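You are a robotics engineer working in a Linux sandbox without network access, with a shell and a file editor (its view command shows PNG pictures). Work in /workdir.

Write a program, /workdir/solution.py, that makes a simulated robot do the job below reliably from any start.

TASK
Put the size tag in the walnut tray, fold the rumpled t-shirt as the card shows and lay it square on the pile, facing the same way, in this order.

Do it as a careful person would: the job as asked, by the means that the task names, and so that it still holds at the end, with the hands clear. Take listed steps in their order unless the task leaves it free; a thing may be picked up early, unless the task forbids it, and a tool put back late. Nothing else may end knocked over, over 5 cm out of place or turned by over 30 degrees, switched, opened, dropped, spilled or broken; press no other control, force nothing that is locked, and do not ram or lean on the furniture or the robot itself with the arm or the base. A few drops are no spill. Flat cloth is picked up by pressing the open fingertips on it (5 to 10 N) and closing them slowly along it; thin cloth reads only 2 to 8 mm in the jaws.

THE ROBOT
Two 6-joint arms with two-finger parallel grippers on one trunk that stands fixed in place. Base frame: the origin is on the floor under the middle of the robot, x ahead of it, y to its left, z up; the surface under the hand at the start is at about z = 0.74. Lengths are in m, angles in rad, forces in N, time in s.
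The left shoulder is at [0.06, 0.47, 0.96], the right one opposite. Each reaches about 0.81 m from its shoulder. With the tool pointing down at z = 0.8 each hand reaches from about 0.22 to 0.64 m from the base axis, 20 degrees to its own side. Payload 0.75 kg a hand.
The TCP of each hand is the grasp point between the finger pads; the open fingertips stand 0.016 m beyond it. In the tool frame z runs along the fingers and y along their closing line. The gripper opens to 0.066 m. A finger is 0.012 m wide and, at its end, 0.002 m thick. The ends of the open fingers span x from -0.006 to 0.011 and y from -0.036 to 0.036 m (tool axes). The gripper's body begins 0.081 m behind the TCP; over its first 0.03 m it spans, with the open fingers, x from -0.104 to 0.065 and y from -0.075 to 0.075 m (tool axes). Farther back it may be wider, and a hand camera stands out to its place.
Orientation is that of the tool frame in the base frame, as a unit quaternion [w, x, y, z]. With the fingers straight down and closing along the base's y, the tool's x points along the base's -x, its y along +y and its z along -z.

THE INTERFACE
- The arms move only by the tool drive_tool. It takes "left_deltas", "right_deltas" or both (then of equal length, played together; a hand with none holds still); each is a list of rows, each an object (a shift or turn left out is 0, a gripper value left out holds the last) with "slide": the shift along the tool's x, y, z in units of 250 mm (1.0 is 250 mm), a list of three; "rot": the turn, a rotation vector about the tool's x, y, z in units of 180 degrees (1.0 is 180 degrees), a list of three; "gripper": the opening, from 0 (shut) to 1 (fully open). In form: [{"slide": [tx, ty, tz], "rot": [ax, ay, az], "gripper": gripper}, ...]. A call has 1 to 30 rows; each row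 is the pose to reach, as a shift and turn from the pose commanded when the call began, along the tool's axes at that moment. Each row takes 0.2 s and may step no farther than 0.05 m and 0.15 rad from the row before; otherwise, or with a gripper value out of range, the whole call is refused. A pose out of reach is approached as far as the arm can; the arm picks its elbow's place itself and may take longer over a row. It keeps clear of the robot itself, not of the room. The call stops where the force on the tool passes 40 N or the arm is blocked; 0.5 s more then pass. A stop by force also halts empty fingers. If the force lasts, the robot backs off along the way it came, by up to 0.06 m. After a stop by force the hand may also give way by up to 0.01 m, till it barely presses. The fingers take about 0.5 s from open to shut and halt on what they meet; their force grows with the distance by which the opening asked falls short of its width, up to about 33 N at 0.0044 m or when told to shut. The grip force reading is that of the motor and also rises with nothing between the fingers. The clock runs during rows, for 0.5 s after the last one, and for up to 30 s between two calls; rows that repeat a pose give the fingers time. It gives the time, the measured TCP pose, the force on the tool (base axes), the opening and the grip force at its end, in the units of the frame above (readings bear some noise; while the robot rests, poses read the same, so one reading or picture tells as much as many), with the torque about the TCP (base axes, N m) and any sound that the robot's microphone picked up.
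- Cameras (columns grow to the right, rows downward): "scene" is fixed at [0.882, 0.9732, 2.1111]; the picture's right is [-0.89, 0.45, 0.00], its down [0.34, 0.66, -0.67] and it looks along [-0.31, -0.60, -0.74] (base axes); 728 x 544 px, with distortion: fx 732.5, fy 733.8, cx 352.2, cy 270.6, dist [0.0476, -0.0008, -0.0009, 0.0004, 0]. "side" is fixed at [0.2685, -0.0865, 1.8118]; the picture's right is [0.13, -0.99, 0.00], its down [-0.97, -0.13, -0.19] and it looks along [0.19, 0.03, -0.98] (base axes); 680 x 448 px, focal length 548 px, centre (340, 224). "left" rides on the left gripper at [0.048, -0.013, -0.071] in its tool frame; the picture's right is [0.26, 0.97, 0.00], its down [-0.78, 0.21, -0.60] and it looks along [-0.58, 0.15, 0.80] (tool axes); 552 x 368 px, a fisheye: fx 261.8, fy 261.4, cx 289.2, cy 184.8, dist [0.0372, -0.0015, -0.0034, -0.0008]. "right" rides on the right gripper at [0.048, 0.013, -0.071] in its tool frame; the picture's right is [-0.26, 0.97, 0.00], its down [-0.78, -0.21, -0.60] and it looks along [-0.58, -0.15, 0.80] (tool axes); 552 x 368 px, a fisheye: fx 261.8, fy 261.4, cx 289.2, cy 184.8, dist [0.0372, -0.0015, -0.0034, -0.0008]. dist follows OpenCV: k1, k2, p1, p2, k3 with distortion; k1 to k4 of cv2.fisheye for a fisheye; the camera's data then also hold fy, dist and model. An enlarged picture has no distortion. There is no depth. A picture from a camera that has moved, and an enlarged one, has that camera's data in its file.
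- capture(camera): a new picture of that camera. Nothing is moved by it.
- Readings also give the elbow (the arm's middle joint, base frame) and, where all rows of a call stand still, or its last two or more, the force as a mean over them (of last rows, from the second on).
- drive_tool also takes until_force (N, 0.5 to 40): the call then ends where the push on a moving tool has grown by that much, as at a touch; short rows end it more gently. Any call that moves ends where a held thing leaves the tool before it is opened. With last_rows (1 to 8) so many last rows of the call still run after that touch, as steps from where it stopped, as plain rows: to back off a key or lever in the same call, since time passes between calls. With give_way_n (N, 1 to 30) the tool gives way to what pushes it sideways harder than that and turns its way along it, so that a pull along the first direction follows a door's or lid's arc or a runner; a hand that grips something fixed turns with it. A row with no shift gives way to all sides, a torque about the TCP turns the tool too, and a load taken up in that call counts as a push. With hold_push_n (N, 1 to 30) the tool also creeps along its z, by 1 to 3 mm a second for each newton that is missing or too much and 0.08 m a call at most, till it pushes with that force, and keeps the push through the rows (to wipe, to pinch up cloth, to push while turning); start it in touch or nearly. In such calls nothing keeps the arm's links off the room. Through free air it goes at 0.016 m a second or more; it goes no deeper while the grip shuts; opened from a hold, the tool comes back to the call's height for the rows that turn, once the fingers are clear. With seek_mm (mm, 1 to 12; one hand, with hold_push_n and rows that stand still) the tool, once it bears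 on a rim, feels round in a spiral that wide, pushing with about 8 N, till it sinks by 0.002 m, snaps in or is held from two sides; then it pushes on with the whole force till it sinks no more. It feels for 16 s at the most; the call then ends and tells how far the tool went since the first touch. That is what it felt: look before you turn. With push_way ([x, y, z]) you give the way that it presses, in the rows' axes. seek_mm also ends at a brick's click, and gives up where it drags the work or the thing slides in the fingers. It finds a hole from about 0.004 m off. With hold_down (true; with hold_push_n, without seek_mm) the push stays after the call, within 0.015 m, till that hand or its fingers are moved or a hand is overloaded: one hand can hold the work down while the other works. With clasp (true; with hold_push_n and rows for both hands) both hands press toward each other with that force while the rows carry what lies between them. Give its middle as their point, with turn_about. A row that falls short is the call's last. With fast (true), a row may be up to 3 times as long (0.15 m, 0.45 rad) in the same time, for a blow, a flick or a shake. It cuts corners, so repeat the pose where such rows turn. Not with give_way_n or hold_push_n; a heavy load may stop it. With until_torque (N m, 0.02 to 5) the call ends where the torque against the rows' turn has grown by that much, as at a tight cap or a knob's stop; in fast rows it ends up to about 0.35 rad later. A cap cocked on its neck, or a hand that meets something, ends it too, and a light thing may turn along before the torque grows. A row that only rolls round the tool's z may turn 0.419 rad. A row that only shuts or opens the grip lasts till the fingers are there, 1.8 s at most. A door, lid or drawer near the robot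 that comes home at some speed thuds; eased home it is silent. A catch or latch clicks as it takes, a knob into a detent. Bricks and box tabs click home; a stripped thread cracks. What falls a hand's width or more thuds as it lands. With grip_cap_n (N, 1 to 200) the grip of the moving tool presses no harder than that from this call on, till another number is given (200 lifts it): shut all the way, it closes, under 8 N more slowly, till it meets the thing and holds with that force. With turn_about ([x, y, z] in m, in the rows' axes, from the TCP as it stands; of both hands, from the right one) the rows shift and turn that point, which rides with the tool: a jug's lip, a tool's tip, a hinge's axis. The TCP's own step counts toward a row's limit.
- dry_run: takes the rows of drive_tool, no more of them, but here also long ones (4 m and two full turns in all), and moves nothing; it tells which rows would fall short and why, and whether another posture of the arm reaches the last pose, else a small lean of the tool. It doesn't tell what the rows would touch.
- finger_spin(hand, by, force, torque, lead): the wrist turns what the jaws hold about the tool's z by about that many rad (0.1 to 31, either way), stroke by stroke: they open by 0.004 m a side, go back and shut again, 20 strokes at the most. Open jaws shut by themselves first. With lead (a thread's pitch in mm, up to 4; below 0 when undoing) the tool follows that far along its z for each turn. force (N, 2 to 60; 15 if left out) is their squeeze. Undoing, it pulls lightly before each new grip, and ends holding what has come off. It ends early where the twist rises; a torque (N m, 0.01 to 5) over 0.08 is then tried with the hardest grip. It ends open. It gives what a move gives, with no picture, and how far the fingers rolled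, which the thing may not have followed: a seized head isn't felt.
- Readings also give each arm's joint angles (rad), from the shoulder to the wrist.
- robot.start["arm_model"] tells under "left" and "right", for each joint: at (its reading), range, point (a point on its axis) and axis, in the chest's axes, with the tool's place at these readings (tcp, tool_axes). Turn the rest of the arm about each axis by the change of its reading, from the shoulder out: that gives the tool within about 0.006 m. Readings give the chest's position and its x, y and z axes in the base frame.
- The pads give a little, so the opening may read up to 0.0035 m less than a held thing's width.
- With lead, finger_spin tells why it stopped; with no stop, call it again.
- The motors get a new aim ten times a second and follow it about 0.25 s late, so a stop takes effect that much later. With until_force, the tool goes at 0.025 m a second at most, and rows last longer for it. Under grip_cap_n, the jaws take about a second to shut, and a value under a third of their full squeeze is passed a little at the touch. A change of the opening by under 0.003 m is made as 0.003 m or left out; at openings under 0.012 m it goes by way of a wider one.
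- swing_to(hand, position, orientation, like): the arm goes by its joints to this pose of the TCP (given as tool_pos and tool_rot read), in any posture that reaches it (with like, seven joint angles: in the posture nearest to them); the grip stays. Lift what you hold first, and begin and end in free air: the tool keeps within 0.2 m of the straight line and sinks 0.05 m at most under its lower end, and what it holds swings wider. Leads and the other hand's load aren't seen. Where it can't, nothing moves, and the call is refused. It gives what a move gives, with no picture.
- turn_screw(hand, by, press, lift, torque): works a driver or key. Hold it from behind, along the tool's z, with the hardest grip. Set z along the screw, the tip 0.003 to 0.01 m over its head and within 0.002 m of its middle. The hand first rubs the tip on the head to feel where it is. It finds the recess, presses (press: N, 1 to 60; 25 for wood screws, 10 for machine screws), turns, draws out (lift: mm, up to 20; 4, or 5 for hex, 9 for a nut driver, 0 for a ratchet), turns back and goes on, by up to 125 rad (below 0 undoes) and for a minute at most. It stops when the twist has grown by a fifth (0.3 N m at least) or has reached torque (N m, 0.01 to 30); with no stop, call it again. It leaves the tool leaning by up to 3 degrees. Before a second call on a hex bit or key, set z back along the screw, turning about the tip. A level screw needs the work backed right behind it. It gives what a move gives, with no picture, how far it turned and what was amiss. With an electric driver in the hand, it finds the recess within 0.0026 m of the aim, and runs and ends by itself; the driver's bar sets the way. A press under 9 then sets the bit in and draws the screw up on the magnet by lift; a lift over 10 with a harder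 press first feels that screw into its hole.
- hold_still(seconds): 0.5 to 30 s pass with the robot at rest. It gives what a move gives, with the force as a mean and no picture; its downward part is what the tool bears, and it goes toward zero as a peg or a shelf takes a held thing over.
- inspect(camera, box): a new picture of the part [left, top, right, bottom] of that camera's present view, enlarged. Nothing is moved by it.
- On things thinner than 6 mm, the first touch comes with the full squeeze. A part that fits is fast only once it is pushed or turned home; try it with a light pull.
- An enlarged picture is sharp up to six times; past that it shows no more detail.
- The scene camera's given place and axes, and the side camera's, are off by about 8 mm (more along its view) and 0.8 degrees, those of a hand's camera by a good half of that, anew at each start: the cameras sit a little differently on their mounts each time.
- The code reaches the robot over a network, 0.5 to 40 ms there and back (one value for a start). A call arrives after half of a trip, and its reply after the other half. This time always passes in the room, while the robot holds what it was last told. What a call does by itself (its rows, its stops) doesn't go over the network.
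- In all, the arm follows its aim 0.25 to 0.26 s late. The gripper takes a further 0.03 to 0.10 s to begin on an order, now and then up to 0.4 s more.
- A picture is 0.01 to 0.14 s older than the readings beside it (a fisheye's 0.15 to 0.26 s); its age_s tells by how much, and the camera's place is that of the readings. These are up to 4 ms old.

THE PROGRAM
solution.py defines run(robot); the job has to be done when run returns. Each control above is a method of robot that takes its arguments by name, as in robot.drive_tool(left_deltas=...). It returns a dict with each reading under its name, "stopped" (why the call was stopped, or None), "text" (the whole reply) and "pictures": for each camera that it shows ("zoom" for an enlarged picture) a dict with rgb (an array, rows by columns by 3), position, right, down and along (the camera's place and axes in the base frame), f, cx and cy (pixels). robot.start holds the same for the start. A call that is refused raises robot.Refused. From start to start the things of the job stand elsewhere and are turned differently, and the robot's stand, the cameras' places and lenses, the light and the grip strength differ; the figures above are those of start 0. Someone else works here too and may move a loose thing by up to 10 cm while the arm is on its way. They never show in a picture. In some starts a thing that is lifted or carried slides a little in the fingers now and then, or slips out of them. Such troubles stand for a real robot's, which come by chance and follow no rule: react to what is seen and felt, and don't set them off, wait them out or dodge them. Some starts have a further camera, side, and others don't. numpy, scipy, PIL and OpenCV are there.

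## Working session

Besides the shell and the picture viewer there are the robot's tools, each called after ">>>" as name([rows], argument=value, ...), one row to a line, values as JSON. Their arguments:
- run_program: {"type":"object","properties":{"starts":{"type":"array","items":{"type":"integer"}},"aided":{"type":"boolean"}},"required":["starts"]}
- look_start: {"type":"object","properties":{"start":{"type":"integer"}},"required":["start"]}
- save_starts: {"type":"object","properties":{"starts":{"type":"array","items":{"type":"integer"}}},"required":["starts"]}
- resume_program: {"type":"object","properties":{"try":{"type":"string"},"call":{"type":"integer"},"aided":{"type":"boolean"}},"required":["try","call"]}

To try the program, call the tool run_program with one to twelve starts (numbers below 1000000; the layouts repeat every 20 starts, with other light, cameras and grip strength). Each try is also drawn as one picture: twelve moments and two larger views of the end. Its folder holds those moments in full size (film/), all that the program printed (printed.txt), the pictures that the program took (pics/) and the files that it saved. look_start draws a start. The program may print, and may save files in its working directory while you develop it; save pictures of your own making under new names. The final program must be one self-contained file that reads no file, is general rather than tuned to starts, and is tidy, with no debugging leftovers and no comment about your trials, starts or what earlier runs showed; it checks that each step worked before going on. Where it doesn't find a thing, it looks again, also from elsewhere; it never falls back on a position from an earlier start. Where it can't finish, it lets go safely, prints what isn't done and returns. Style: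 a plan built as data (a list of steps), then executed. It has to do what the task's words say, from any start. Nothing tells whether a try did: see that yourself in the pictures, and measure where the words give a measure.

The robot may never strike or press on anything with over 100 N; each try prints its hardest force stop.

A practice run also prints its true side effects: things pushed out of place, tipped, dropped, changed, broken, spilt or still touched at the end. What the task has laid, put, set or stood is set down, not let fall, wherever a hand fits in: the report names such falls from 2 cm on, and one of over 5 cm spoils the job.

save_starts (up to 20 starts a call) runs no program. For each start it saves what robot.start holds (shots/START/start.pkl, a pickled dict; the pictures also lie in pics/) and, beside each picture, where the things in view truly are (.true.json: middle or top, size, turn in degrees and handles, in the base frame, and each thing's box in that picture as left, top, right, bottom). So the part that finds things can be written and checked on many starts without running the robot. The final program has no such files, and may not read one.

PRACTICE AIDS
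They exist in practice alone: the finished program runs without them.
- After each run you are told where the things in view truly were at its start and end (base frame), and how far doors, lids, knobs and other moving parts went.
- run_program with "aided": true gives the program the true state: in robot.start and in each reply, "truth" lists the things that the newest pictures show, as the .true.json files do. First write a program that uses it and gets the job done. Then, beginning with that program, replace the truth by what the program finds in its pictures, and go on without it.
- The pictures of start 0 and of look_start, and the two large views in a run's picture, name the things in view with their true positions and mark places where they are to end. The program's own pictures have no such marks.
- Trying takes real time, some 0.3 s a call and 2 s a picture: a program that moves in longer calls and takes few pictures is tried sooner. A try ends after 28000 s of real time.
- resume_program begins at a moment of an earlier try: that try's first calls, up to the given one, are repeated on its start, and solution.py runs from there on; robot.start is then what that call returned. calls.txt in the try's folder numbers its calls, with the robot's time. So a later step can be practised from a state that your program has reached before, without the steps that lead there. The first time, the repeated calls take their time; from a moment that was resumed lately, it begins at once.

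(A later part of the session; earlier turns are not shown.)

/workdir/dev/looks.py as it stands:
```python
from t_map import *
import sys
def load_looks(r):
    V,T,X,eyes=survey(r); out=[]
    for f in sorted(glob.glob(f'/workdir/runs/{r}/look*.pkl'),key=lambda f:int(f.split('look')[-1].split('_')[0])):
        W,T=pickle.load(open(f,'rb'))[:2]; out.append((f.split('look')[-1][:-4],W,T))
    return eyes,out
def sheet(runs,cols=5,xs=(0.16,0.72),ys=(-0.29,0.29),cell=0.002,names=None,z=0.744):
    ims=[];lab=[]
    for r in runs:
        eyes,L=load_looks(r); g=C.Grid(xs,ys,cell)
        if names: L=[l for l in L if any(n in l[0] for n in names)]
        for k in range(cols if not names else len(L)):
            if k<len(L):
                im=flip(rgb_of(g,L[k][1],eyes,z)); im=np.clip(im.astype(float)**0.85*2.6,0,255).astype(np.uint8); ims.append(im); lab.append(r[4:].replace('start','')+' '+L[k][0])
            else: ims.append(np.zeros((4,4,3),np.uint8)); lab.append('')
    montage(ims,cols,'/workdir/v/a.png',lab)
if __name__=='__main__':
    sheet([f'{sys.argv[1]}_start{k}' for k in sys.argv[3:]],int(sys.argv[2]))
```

```bash
cd /workdir; for k in 16 2; do echo == $k; cut -c1-260 runs/017_start$k/log.txt; done; for k in 8 28 48 13 33 53 9 29 11 31; do echo == $k; grep -h "^F\|^N\|STOPP\|note\|Failed\|Error\|real\|after" runs/017_start$k/log.txt | cut -c1-220; done; cd dev; python3 looks.py 017 7 8 13 9 28 33
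```

```text
== 16
edge 0.21000000000000008 t 16.4
P a
start 32.0 {'top': ([0.404, -0.533, 0.771], -87.0), 'bottom': ([0.415, -0.527, 0.75], -89.0), 'size tag': ([0.379, -0.529, 0.791], -82.0)}
 err [-0.0033 -0.0015 -0.0031]
 pushed to [ 0.3706 -0.3878] -89.0 [ 0.0009 -0.002  -0.0028 -0.0069  0.0004  0.0097] [6.0, -3.4, -1.7]
left 42.0 {'top': ([0.369, -0.392, 0.771], -87.0), 'bottom': ([0.381, -0.392, 0.75], -88.0), 'size tag': ([0.345, -0.392, 0.791], -82.0)}
 err [-0.0033 -0.0005 -0.0046]
 pushed to [ 0.331  -0.3937] -88.0 [ 0.0037  0.0006 -0.0043 -0.0054 -0.0016  0.0012] [7.9, 1.3, -2.2]
near 49.6 {'top': ([0.312, -0.392, 0.771], -88.0), 'bottom': ([0.323, -0.393, 0.75], -88.0), 'size tag': ([0.289, -0.392, 0.791], -82.0)}
 err [-0.0041 -0.0052 -0.005 ]
 pushed to [ 0.3565 -0.4919] -76.54084409738353 [0.0046 0.0063 0.0009 0.0089 0.0109 0.0072] [3.2, 4.6, 1.2]
right+spin 60.8 {'top': ([0.338, -0.486, 0.771], -79.0), 'bottom': ([0.349, -0.479, 0.75], -79.0), 'size tag': ([0.316, -0.488, 0.791], -74.0)}
  note 62.2 ["right hand out of reach, approached as far as the arm can: row 4 (row 4: the arm would meet the robot's body; short by 0.01 m and 0.017 rad)"]
 err [0. 0. 0.]
  note 62.9 ["right hand out of reach, approached as far as the arm can: row 1 (row 1: the arm would meet the robot's body; short by 0.018 m and 0.0 rad)"]
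 pushed to [ 0.3883 -0.4714] -79.0 [0. 0. 0. 0. 0. 0.] [1.4, -0.1, 3.6]
  note 63.6 ["right hand out of reach, approached as far as the arm can: row 1 (row 1: the arm would meet the robot's body; short by 0.025 m and 0.0 rad)"]
far 65.2 {'top': ([0.338, -0.486, 0.771], -79.0), 'bottom': ([0.349, -0.479, 0.75], -79.0), 'size tag': ([0.316, -0.488, 0.791], -74.0)}
press {'right': (array([ 0.0025, -0.0025, -0.0005]), 0.0015, [0.8, 0.4, 15.4])}
press {'right': (array([ 0.0024, -0.0023, -0.0032]), 0.0013, [0.1, -0.9, 11.3])}
press {'right': (array([ 0.0026, -0.0021, -0.0042]), 0.003, [-3.3, -1.3, 23.7])}
 force [-5.6, -0.1, 27.6]
 dragged [0.   0.05] [ 0.012  -0.0267  0.0161  0.0214  0.0216 -0.0202] [-2.3, -11.4, 29.2]
drag 79.2 {'top': ([0.339, -0.451, 0.771], -77.0), 'bottom': ([0.349, -0.444, 0.75], -77.0), 'size tag': ([0.318, -0.453, 0.791], -72.0)}
 err [-0.0039  0.0049 -0.0065]
 pushed to [ 0.3108 -0.4118] -77.0 [ 0.0038 -0.0067  0.0001 -0.0031 -0.0061 -0.0082] [7.3, -2.6, -2.3]
slant 88.8 {'top': ([0.313, -0.418, 0.771], -79.0), 'bottom': ([0.325, -0.413, 0.75], -79.0), 'size tag': ([0.292, -0.421, 0.791], -74.0)}
real 172
== 2
edge 0.20400000000000007 t 17.2
P b
start 32.3 {'top': ([0.421, -0.307, 0.771], -59.0), 'bottom': ([0.427, -0.302, 0.75], -61.0), 'size tag': ([0.398, -0.316, 0.791], -54.0)}
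 err [-0.0008 -0.0026 -0.0044]
 pushed to [ 0.3896 -0.2655] -61.0 [ 0.0026 -0.0058 -0.0038 -0.0205 -0.012   0.0037] [7.5, -1.4, -1.7]
left 42.8 {'top': ([0.388, -0.264, 0.771], -61.0), 'bottom': ([0.399, -0.272, 0.75], -62.0), 'size tag': ([0.365, -0.274, 0.791], -56.0)}
 err [ 0.0005 -0.0036 -0.0069]
 pushed to [ 0.3549 -0.2955] -62.0 [ 0.0032  0.0028 -0.0014  0.0062 -0.      0.0039] [8.7, 3.8, -1.4]
near 50.6 {'top': ([0.335, -0.29, 0.771], -63.0), 'bottom': ([0.346, -0.299, 0.75], -63.0), 'size tag': ([0.312, -0.299, 0.791], -58.0)}
 err [-0.0025 -0.0015 -0.0056]
 pushed to [ 0.4181 -0.3745] -51.54084409738354 [-0.0007  0.0087  0.0019  0.012   0.0038  0.0089] [2.2, 6.0, -0.8]
right+spin 60.7 {'top': ([0.401, -0.374, 0.771], -56.0), 'bottom': ([0.407, -0.372, 0.75], -55.0), 'size tag': ([0.378, -0.383, 0.791], -51.0)}
 err [-0.0018 -0.0049 -0.0007]
 pushed to [ 0.4398 -0.3491] -55.0 [-0.0022  0.001   0.0006 -0.001   0.0001  0.0172] [-5.0, -1.5, 1.3]
far 67.2 {'top': ([0.436, -0.356, 0.771], -58.0), 'bottom': ([0.434, -0.358, 0.75], -56.0), 'size tag': ([0.413, -0.365, 0.791], -53.0)}
press {'right': (array([0.0014, 0.0014, 0.0002]), 0.0022, [1.1, 0.4, 3.1])}
press {'right': (array([ 0.0019,  0.0016, -0.0025]), 0.0013, [-1.3, -1.5, 11.6])}
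press {'right': (array([ 0.0018,  0.0017, -0.0041]), 0.0024, [-2.4, -0.9, 14.1])}
press {'right': (array([ 0.0019,  0.0019, -0.0056]), 0.0025, [-6.1, -2.0, 20.7])}
 force [-8.0, -3.8, 23.2]
 dragged [0.   0.05] [ 0.0125 -0.0197  0.0153 -0.009   0.024   0.0085] [-2.3, -9.3, 20.7]
drag 80.3 {'top': ([0.441, -0.323, 0.771], -57.0), 'bottom': ([0.439, -0.325, 0.75], -56.0), 'size tag': ([0.418, -0.332, 0.791], -52.0)}
 err [-0.0012 -0.0014 -0.0036]
 pushed to [ 0.3918 -0.3086] -56.0 [ 0.0045 -0.0061 -0.0019 -0.0177  0.0009  0.0104] [10.5, -1.0, 3.5]
slant 91.2 {'top': ([0.414, -0.305, 0.771], -57.0), 'bottom': ([0.417, -0.309, 0.75], -57.0), 'size tag': ([0.393, -0.314, 0.791], -52.0)}
real 176
== 8
F1 lift
    raise Failed("the cloth lies out of reach")
core.Failed: the cloth lies out of reach
real 1040
== 28
F2 side
  note 98.8 ['left hand out of reach, approached as far as the arm can: row 2 (row 2: the arm would meet the other arm; short by 0.017 m and 0.087 rad)']
  STOPPED drive_tool 101.2 stopped in row 9 (left hand): the arm was blocked (arm near the other arm); the commanded pose is now the measured one
  note 101.2 ['left hand out of reach, approached as far as the arm can: row 9 (row 9: the arm would meet the other arm; short by 0.003 m and 0.07 rad)', 'right hand out of reach, approached as far as the arm can: row 9 
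  STOPPED drive_tool 102.4 stopped in row 4 (left hand): the arm was blocked (arm near the other arm); the commanded pose is now the measured one
    raise Failed("no room or reach for " + " and ".join(f"the {h} hand at {np.round(p[:3], 2)}" for h, p in wanted.items()))
core.Failed: no room or reach for the left hand at [ 0.42 -0.06  0.78] and the right hand at [ 0.44 -0.06  0.8 ]
real 527
== 48
N1 corner
    raise Failed("the cloth lies out of reach")
core.Failed: the cloth lies out of reach
real 81
== 13
F1 side
    raise Failed("no room or reach for " + " and ".join(f"the {h} hand at {np.round(p[:3], 2)}" for h, p in wanted.items()))
core.Failed: no room or reach for the left hand at [0.66 0.03 0.77] and the right hand at [ 0.64 -0.1   0.77]
real 839
== 33
F2 lift
  STOPPED drive_tool 93.2 stopped in row 9 (left hand): the arm was blocked (arm near the other arm); the commanded pose is now the measured one
  STOPPED drive_tool 95.7 stopped in row 9 (left hand): the arm was blocked (hand on the other arm); the commanded pose is now the measured one
  STOPPED drive_tool 99.0 stopped in row 13 (left hand): the arm was blocked (hand on the other arm); the commanded pose is now the measured one
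  STOPPED drive_tool 102.3 stopped in row 7 (left hand): the arm was blocked (hand on the other arm); the commanded pose is now the measured one
realign {'left': array([-0.001 ,  0.0025,  0.0036, -0.0024,  0.0083, -0.0078]), 'right': array([-0.0011, -0.0028, -0.0017, -0.0081, -0.0101,  0.0048])}
   after {'left': array([ 0.0006,  0.0005, -0.0064,  0.0014, -0.009 ,  0.0083]), 'right': array([ 0.0001, -0.001 , -0.0071, -0.0038, -0.012 , -0.0081])}
realign {'left': array([ 0.0016,  0.0042,  0.0005,  0.0091,  0.001 , -0.0047]), 'right': array([ 0.0005, -0.0017,  0.0018, -0.0052,  0.0165, -0.0079])}
   after {'left': array([ 0.0004,  0.0011, -0.0051,  0.0047, -0.0117,  0.0054]), 'right': array([-0.0003,  0.0002, -0.0047, -0.001 , -0.0052, -0.0122])}
real 978
== 53
N2 lift
    raise Failed("no room or reach for " + " and ".join(f"the {h} hand at {np.round(p[:3], 2)}" for h, p in wanted.items()))
core.Failed: no room or reach for the right hand at [ 0.41 -0.21  0.72]
real 725
== 9
F1 corner
    raise Failed("the cloth lies out of reach")
core.Failed: the cloth lies out of reach
real 225
== 29
N1 side
    raise Failed("the cloth lies out of reach")
core.Failed: the cloth lies out of reach
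real 86
== 11
N1 lift
    raise Failed("the cloth lies out of reach")
core.Failed: the cloth lies out of reach
real 90
== 31
N2 side
ValueError: max() iterable argument is empty
real 85
```

```bash
cd /workdir; ls; ls dev dev/parts; wc -l dev/parts/*.py dev/devkit.py solution.py; ls runs | tail -30
```

```text
dev
pics
runs
shots
solution.py
start0
v
dev:
__pycache__
ba.py
ba2.py
body.pkl
build.py
cam.py
core.py
devkit.py
exp015.py
lib.py
looks.py
mock.py
parts
show.py
t_body.py
t_body2.py
t_cal.py
t_cal2.py
t_cal3.py
t_field.py
t_find.py
t_heap.py
t_look.py
t_map.py
t_plan.py
tops.py

dev/parts:
10_geometry.py
20_views.py
30_map.py
35_find.py
40_body.py
50_cloth.py
  149 dev/parts/10_geometry.py
  100 dev/parts/20_views.py
   88 dev/parts/30_map.py
  102 dev/parts/35_find.py
  141 dev/parts/40_body.py
   79 dev/parts/50_cloth.py
  182 dev/devkit.py
   28 solution.py
  869 total
011_start27
011_start33
011_start6
014_start20
015_start11
015_start13
015_start26
015_start28
015_start31
015_start33
015_start46
015_start48
015_start51
015_start53
015_start6
015_start8
016_start13
016_start8
017_start11
017_start13
017_start16
017_start2
017_start28
017_start29
017_start31
017_start33
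017_start48
017_start53
017_start8
017_start9
```

View /workdir/v/a.png

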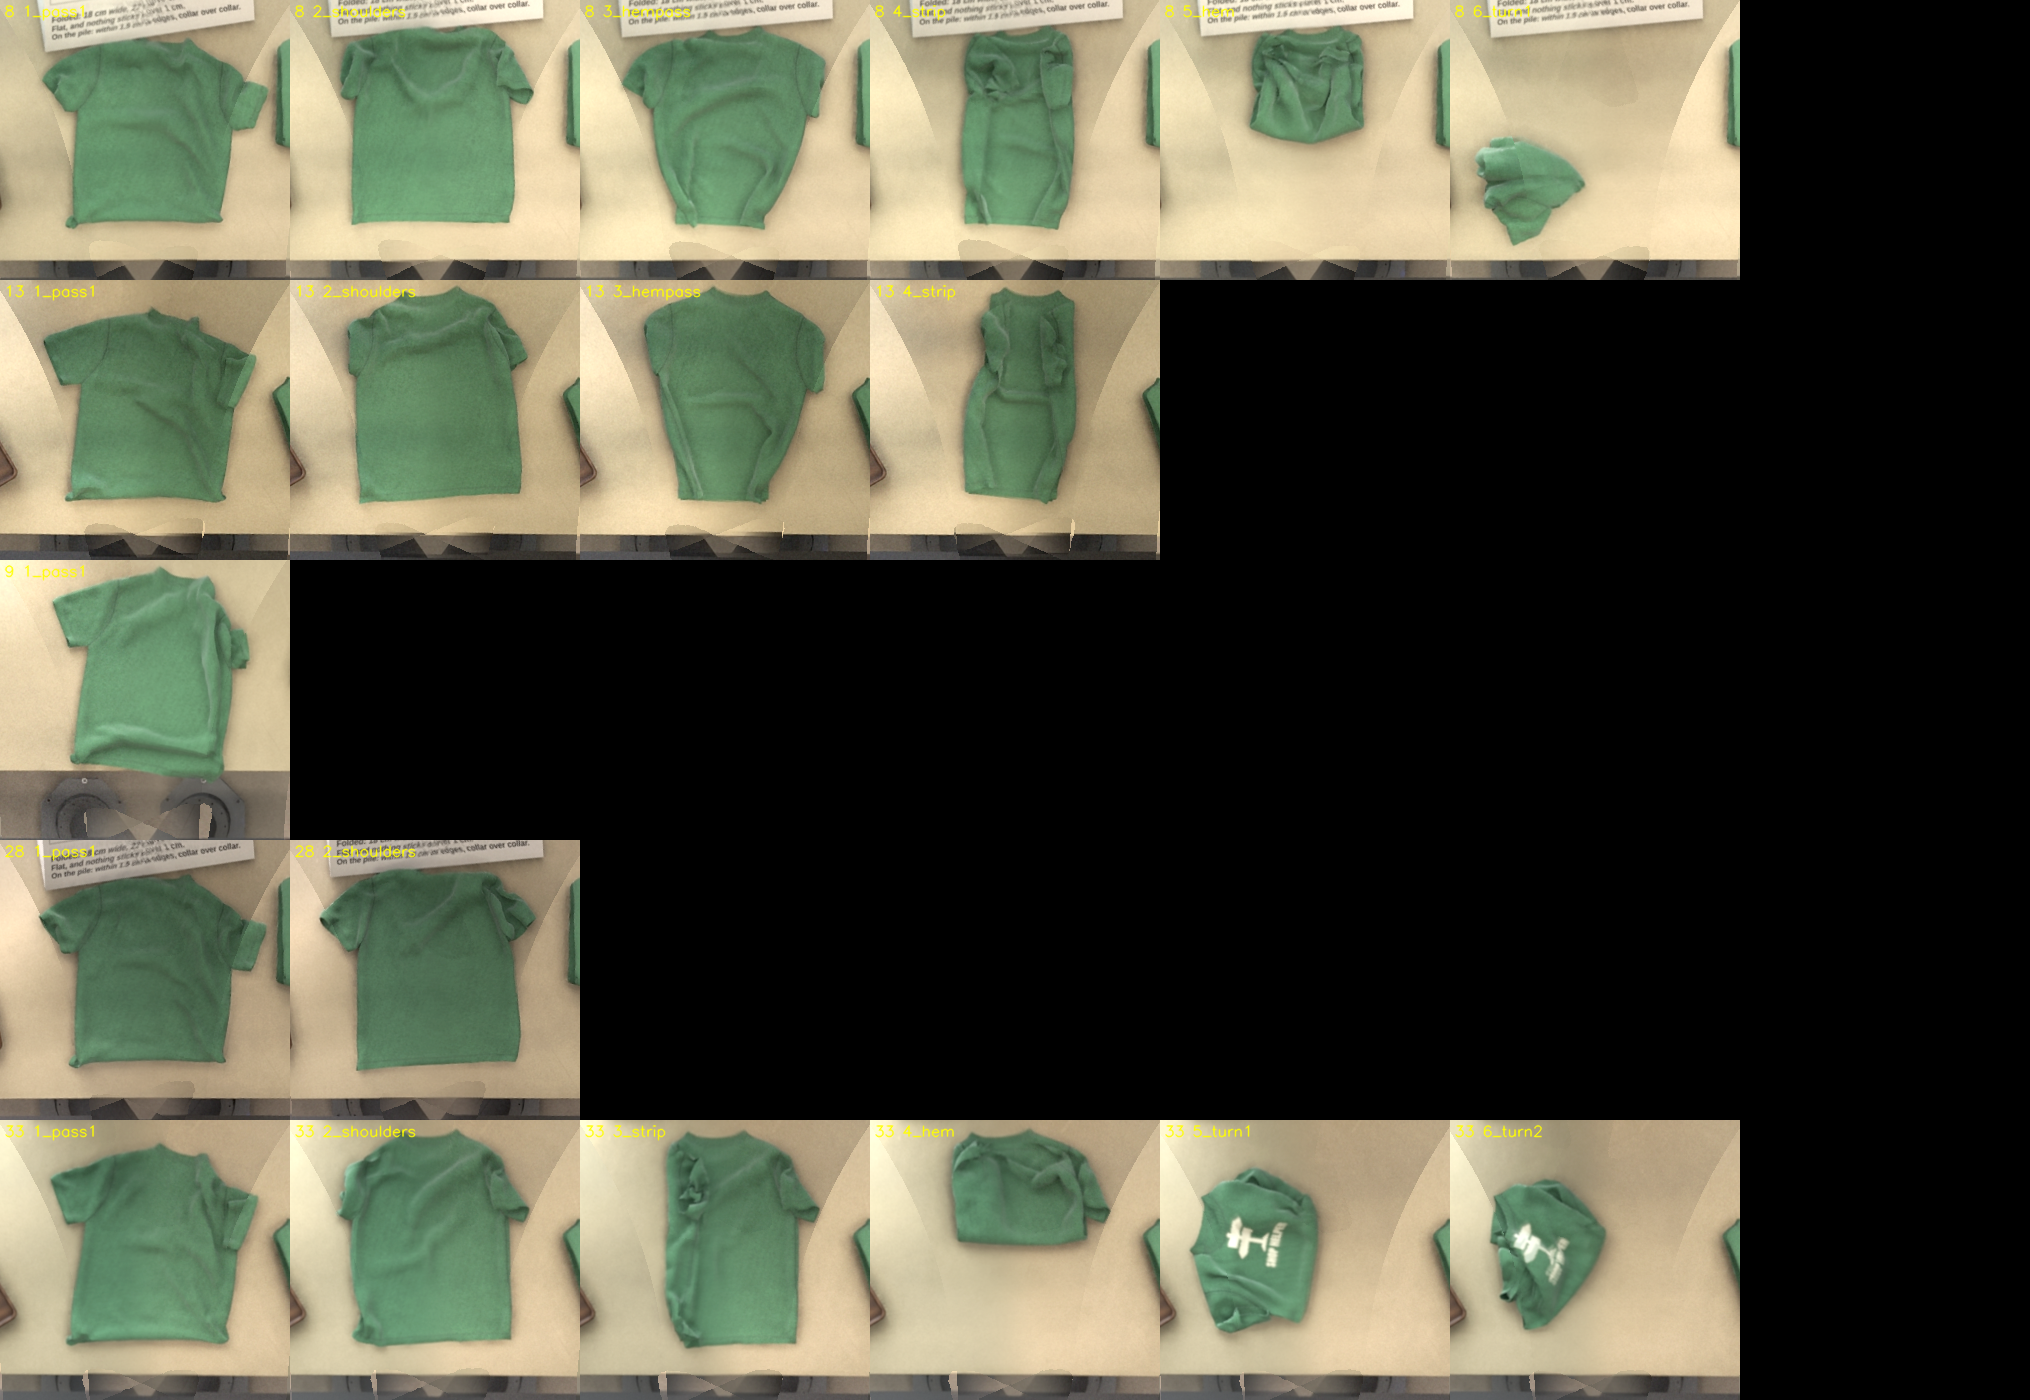

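```bash
cd /workdir; cat dev/parts/10_geometry.py dev/parts/20_views.py
```

```text
"""Puts the size tag in the tray, folds the t-shirt as the card shows and lays it on the pile.

The arms first calibrate themselves from their hand cameras. Every later step looks at the table
from above, acts on what it sees and checks the result.
"""
from itertools import combinations

import cv2
import numpy as np
from scipy import ndimage
from scipy.optimize import least_squares, minimize
from scipy.spatial.transform import Rotation

HANDS = ("left", "right")
SIGN = {"left": 1, "right": -1}
TABLE = 0.74
TAG_SIZE = (0.09, 0.04, 0.018)
UP = np.array([0.0, 0.0, 1.0])


class Failed(Exception):
    """A step can't be finished."""


# ---------------------------------------------------------------- geometry


def vec(*values):
    return np.array(values, float)


def unit(v):
    return np.asarray(v, float) / (np.linalg.norm(v, axis=-1, keepdims=True) + 1e-12)


def at(xy, z):
    return vec(xy[0], xy[1], z)


def heading(v):
    return float(np.arctan2(v[1], v[0]))


def way(angle):
    return vec(np.cos(angle), np.sin(angle))


def wrap(angle, period=2 * np.pi):
    return (angle + period / 2) % period - period / 2


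def turn(rotvec):
    """The rotation matrix of a rotation vector, or one for each row."""
    rotvec = np.asarray(rotvec, float)
    return cv2.Rodrigues(rotvec)[0] if rotvec.ndim == 1 else Rotation.from_rotvec(rotvec).as_matrix()


def rotvec_of(rot):
    return Rotation.from_matrix(rot).as_rotvec()


def from_quaternion(q):
    return Rotation.from_quat(np.roll(q, -1)).as_matrix()


def pose_at(xy, z, yaw, lean=(0.0, 0.0)):
    """A tool pose as six numbers: place, the heading of the hand's front, and the fingers' lean from straight down."""
    return vec(xy[0], xy[1], z, yaw, lean[0], lean[1])


def frame_of(pose):
    lean = turn(pose[..., [5, 4, 3]] * [1, -1, 0])
    return pose[..., :3], lean @ turn(pose[..., 3:4] * UP) @ np.diag([-1.0, 1.0, -1.0])


def pose_of(pos, rot):
    lean = unit(rot[:2, 2]) * np.arccos(np.clip(-rot[2, 2], -1, 1))
    return pose_at(pos, pos[2], heading(-turn([-lean[1], lean[0], 0]) @ rot[:, 0]), lean)


def shifted(pose, by):
    return pose + np.r_[by, np.zeros(6 - len(by))]


def raised(pose, z):
    return np.r_[pose[:2], z, pose[3:]]


def hand_balls(poses, grip):
    """Balls that cover a hand but for its fingertips: their middles at each pose, and their radii."""
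    half = 0.033 * grip
    balls = [(0, k * (half + 0.006), -0.035, 0.018) for k in (1, -1)]
    balls += [(0, k * max(half + 0.017, 0.03), -0.082, 0.026) for k in (1, -1)]
    balls += [(0, 0, -0.08, 0.033), (0, 0, -0.125, 0.04), (0, 0, -0.2, 0.042), (0.048, 0, -0.078, 0.02), (-0.083, 0, -0.107, 0.032)]
    pos, rot = frame_of(poses)
    return pos[..., None, :] + np.array(balls)[:, :3] @ np.swapaxes(rot, -1, -2), np.array(balls)[:, 3]


def hands_gap(left, right, grip):
    (a, radii), (b, _) = hand_balls(left, grip), hand_balls(right, grip)
    return (np.linalg.norm(a[..., :, None, :] - b[..., None, :, :], axis=-1) - radii - radii[:, None]).min((-1, -2))


class Arm:
    """One arm's kinematics, with the errors of its joint readings and of its camera's mount."""

    UPPER, FORE, HAND = 0.30594, 0.3, 0.2

    def __init__(self, hand):
        self.shoulder = vec(0.06, 0.47 * SIGN[hand], 0.96)
        self.errors = np.zeros(12)

    def bearing(self, pos):
        return heading(pos[:2] - self.shoulder[:2])

    def forward(self, q):
        waist = turn(UP * q[0])
        upper = waist @ turn([0, q[1], 0])
        fore = upper @ turn([0, q[2], 0])
        rot = fore @ turn(UP * q[3]) @ turn([0, q[4], 0]) @ turn(UP * q[5])
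        return self.shoulder + self.UPPER * upper[:, 2] + self.FORE * fore[:, 2] + self.HAND * rot[:, 2], rot

    def inverse(self, pos, rot):
        x, y, z = (pos - self.HAND * rot[..., 2] - self.shoulder).T
        span = np.minimum(np.sqrt(x * x + y * y + z * z), self.UPPER + self.FORE - 1e-6)
        inner = np.arccos((span**2 + self.UPPER**2 - self.FORE**2) / (2 * span * self.UPPER))
        bend = np.arccos((span**2 - self.UPPER**2 - self.FORE**2) / (2 * self.UPPER * self.FORE))
        waist, upper = np.arctan2(y, x), np.arctan2(np.hypot(x, y), z) - inner
        m = (turn(np.multiply.outer(-upper - bend, (0, 1, 0))) @ turn(np.multiply.outer(-waist, UP)) @ rot).T
        pitch = np.arccos(np.clip(m[2, 2], -1, 1))
        return np.array([waist, upper, bend, np.arctan2(m[2, 1], m[2, 0]), pitch, np.arctan2(m[1, 2], -m[0, 2])]).T

    def true_pose(self, pos, rot):
        return pose_of(*self.forward(self.inverse(pos, rot) + self.errors[:6]))

    def frame_to_ask(self, pose):
        return self.forward(self.inverse(*frame_of(pose)) - self.errors[:6])

    def reaches(self, poses):
        q = (self.inverse(*frame_of(poses)) - self.errors[:6]).T
        return (q[1] < 1.375) & (q[2] > 0.34) & (abs(q[3]) < 2.0) & (0.25 < q[4]) & (q[4] < 2.12) & (abs(q[5]) < 2.9)

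    def camera(self, view, errors=None):
        """The true place and axes (as rows) of the hand camera that took a view."""
        errors = self.errors if errors is None else errors
        pos, rot = self.forward(view.joints + errors[:6])
        return pos + rot @ (view.mount_place + errors[9:]), view.mount_axes @ (rot @ turn(errors[6:9])).T


# ---------------------------------------------------------------- pictures


class View:
    """A picture from a hand's fisheye camera, with the arm's posture at that moment."""

    def __init__(self, hand, arm, picture, pos, rot):
        self.hand, self.arm, self.rgb = hand, arm, picture["rgb"]
        self.focal = vec(picture["f"], picture.get("fy", picture["f"]))
        self.centre = vec(picture["cx"], picture["cy"])
        self.lens = np.r_[np.asarray(picture["dist"], float)[3::-1], 1.0]
        self.joints = arm.inverse(pos, rot)
        self.mount_place = rot.T @ (np.asarray(picture["position"]) - pos)
        self.mount_axes = unit(np.array([picture["right"], picture["down"], picture["along"]])) @ rot

    def rays(self, pixels):
        """Directions in the camera's own axes."""
        spread = (np.reshape(pixels, (-1, 2)) - self.centre) / self.focal
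        angle = bent = np.linalg.norm(spread, axis=1)
        for _ in range(8):
            angle = bent / np.polyval(self.lens, angle**2)
        return np.c_[unit(spread) * np.sin(angle)[:, None], np.cos(angle)]

    def pixels(self, points):
        place, axes = self.arm.camera(self)
        local = (points - place) @ axes.T
        angle = np.minimum(np.arctan2(np.linalg.norm(local[..., :2], axis=-1), local[..., 2]), 1.5)
        return unit(local[..., :2]) * (angle * np.polyval(self.lens, angle**2))[..., None] * self.focal + self.centre


def clear_field(views):
    """The part of a hand camera's picture that is free: bounded by the edges that stay put as the hand moves."""
    slopes = []
    for view in views:
        light = np.log(cv2.GaussianBlur(view.rgb.astype(np.float32), (0, 0), 1.2) + 8)
        slopes.append(np.sqrt(sum((slope**2).sum(2) for slope in np.gradient(light, axis=(0, 1)))))
    labels, _ = ndimage.label(np.percentile(slopes, 30, axis=0) > 0.035)
    outlines = (labels > 0) & (np.bincount(labels.ravel())[labels] > 250)
    room = ndimage.distance_transform_edt(~outlines)
    labels, _ = ndimage.label(room > 14)
    widest = labels == np.argmax(np.bincount(labels.ravel())[1:]) + 1
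    return ndimage.distance_transform_edt(~widest) < 11


def matched_rays(views, fields):
    """Pairs of sight lines to the same spot: the two views' numbers and the two rays."""
    sift, found = cv2.SIFT_create(1200, contrastThreshold=0.015), []
    for view in views:
        grey = (255 * (cv2.cvtColor(view.rgb, cv2.COLOR_RGB2GRAY) / 255.0) ** 0.6).astype(np.uint8)
        spots, looks = sift.detectAndCompute(grey, fields[view.hand].astype(np.uint8))
        found.append((view.rays([s.pt for s in spots]), unit(np.sqrt(looks))) if len(spots) > 2 else None)
    pairs = []
    for a, b in combinations([i for i, f in enumerate(found) if f], 2):
        if np.linalg.norm(views[a].arm.camera(views[a])[0] - views[b].arm.camera(views[b])[0]) < 0.04:
            continue
        gaps = np.sqrt(np.maximum(2 - 2 * found[a][1] @ found[b][1].T, 0))
        best, two = gaps.argmin(1), np.partition(gaps, 1, axis=1)
        good = (two[:, 0] < 0.78 * two[:, 1]) & (gaps.argmin(0)[best] == np.arange(len(best)))
        pairs.append(np.c_[np.tile([a, b], (good.sum(), 1)), found[a][0][good], found[b][0][best[good]]])
    pairs = np.vstack(pairs)
    return pairs[:, 0].astype(int), pairs[:, 1].astype(int), pairs[:, 2:5], pairs[:, 5:]


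def calibrate(views, fields):
    """Sets the arms' errors so that matched sight lines meet; gives the spots where they do."""
    a, b, ray_a, ray_b = matched_rays(views, fields)
    spread = np.repeat([0.02, 0.008, 0.008, 0.05, 0.02, 0.04, 0.008, 0.0035], [1, 1, 1, 1, 1, 1, 3, 3])
    arm = Arm("left")
    usual = arm.inverse(*frame_of(pose_at((0.45, 0.2), TABLE, -0.6)))  # here the readings' height can be trusted

    def lines(x):
        errors = dict(zip(HANDS, x.reshape(2, 12) * spread))
        places, axes = map(np.array, zip(*(v.arm.camera(v, errors[v.hand]) for v in views)))
        return places[a], np.einsum("ni,nij->nj", ray_a, axes[a]), places[b], np.einsum("ni,nij->nj", ray_b, axes[b])

    def miss(x):
        from_a, along_a, from_b, along_b = lines(x)
        base = unit(from_b - from_a)
        across_a, across_b = np.cross(base, along_a), np.cross(base, along_b)
        return (across_a * along_b).sum(1) / np.sqrt((across_a**2 + across_b**2).sum(1) + 1e-4)

    def residuals(x, scale):
        m = miss(x) / scale
        heights = [arm.forward(usual + e[:6])[0][2] - TABLE for e in x.reshape(2, 12) * spread]
        return np.r_[0.5 * np.sign(m) * np.sqrt(np.log1p(m * m)), x, np.divide(heights, 0.0003)]

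    x = np.zeros(24)
    for gate, scale in ((0.12, 0.02), (0.04, 0.006), (0.012, 0.002)):
        keep = np.abs(miss(x)) < gate
        a, b, ray_a, ray_b = a[keep], b[keep], ray_a[keep], ray_b[keep]
        x = least_squares(residuals, x, args=(scale,), max_nfev=15, ftol=1e-4).x
    for view in views:
        view.arm.errors = x.reshape(2, 12)[HANDS.index(view.hand)] * spread
    from_a, along_a, from_b, along_b = lines(x)
    normal = np.cross(along_a, along_b)
    depth = (np.cross(from_b - from_a, along_b) * normal).sum(1) / ((normal**2).sum(1) + 1e-9)
    good = (np.abs(miss(x)) < 0.003) & (np.linalg.norm(normal, axis=1) > 0.2) & (depth > 0.05)
    return (from_a + depth[:, None] * along_a)[good]
```

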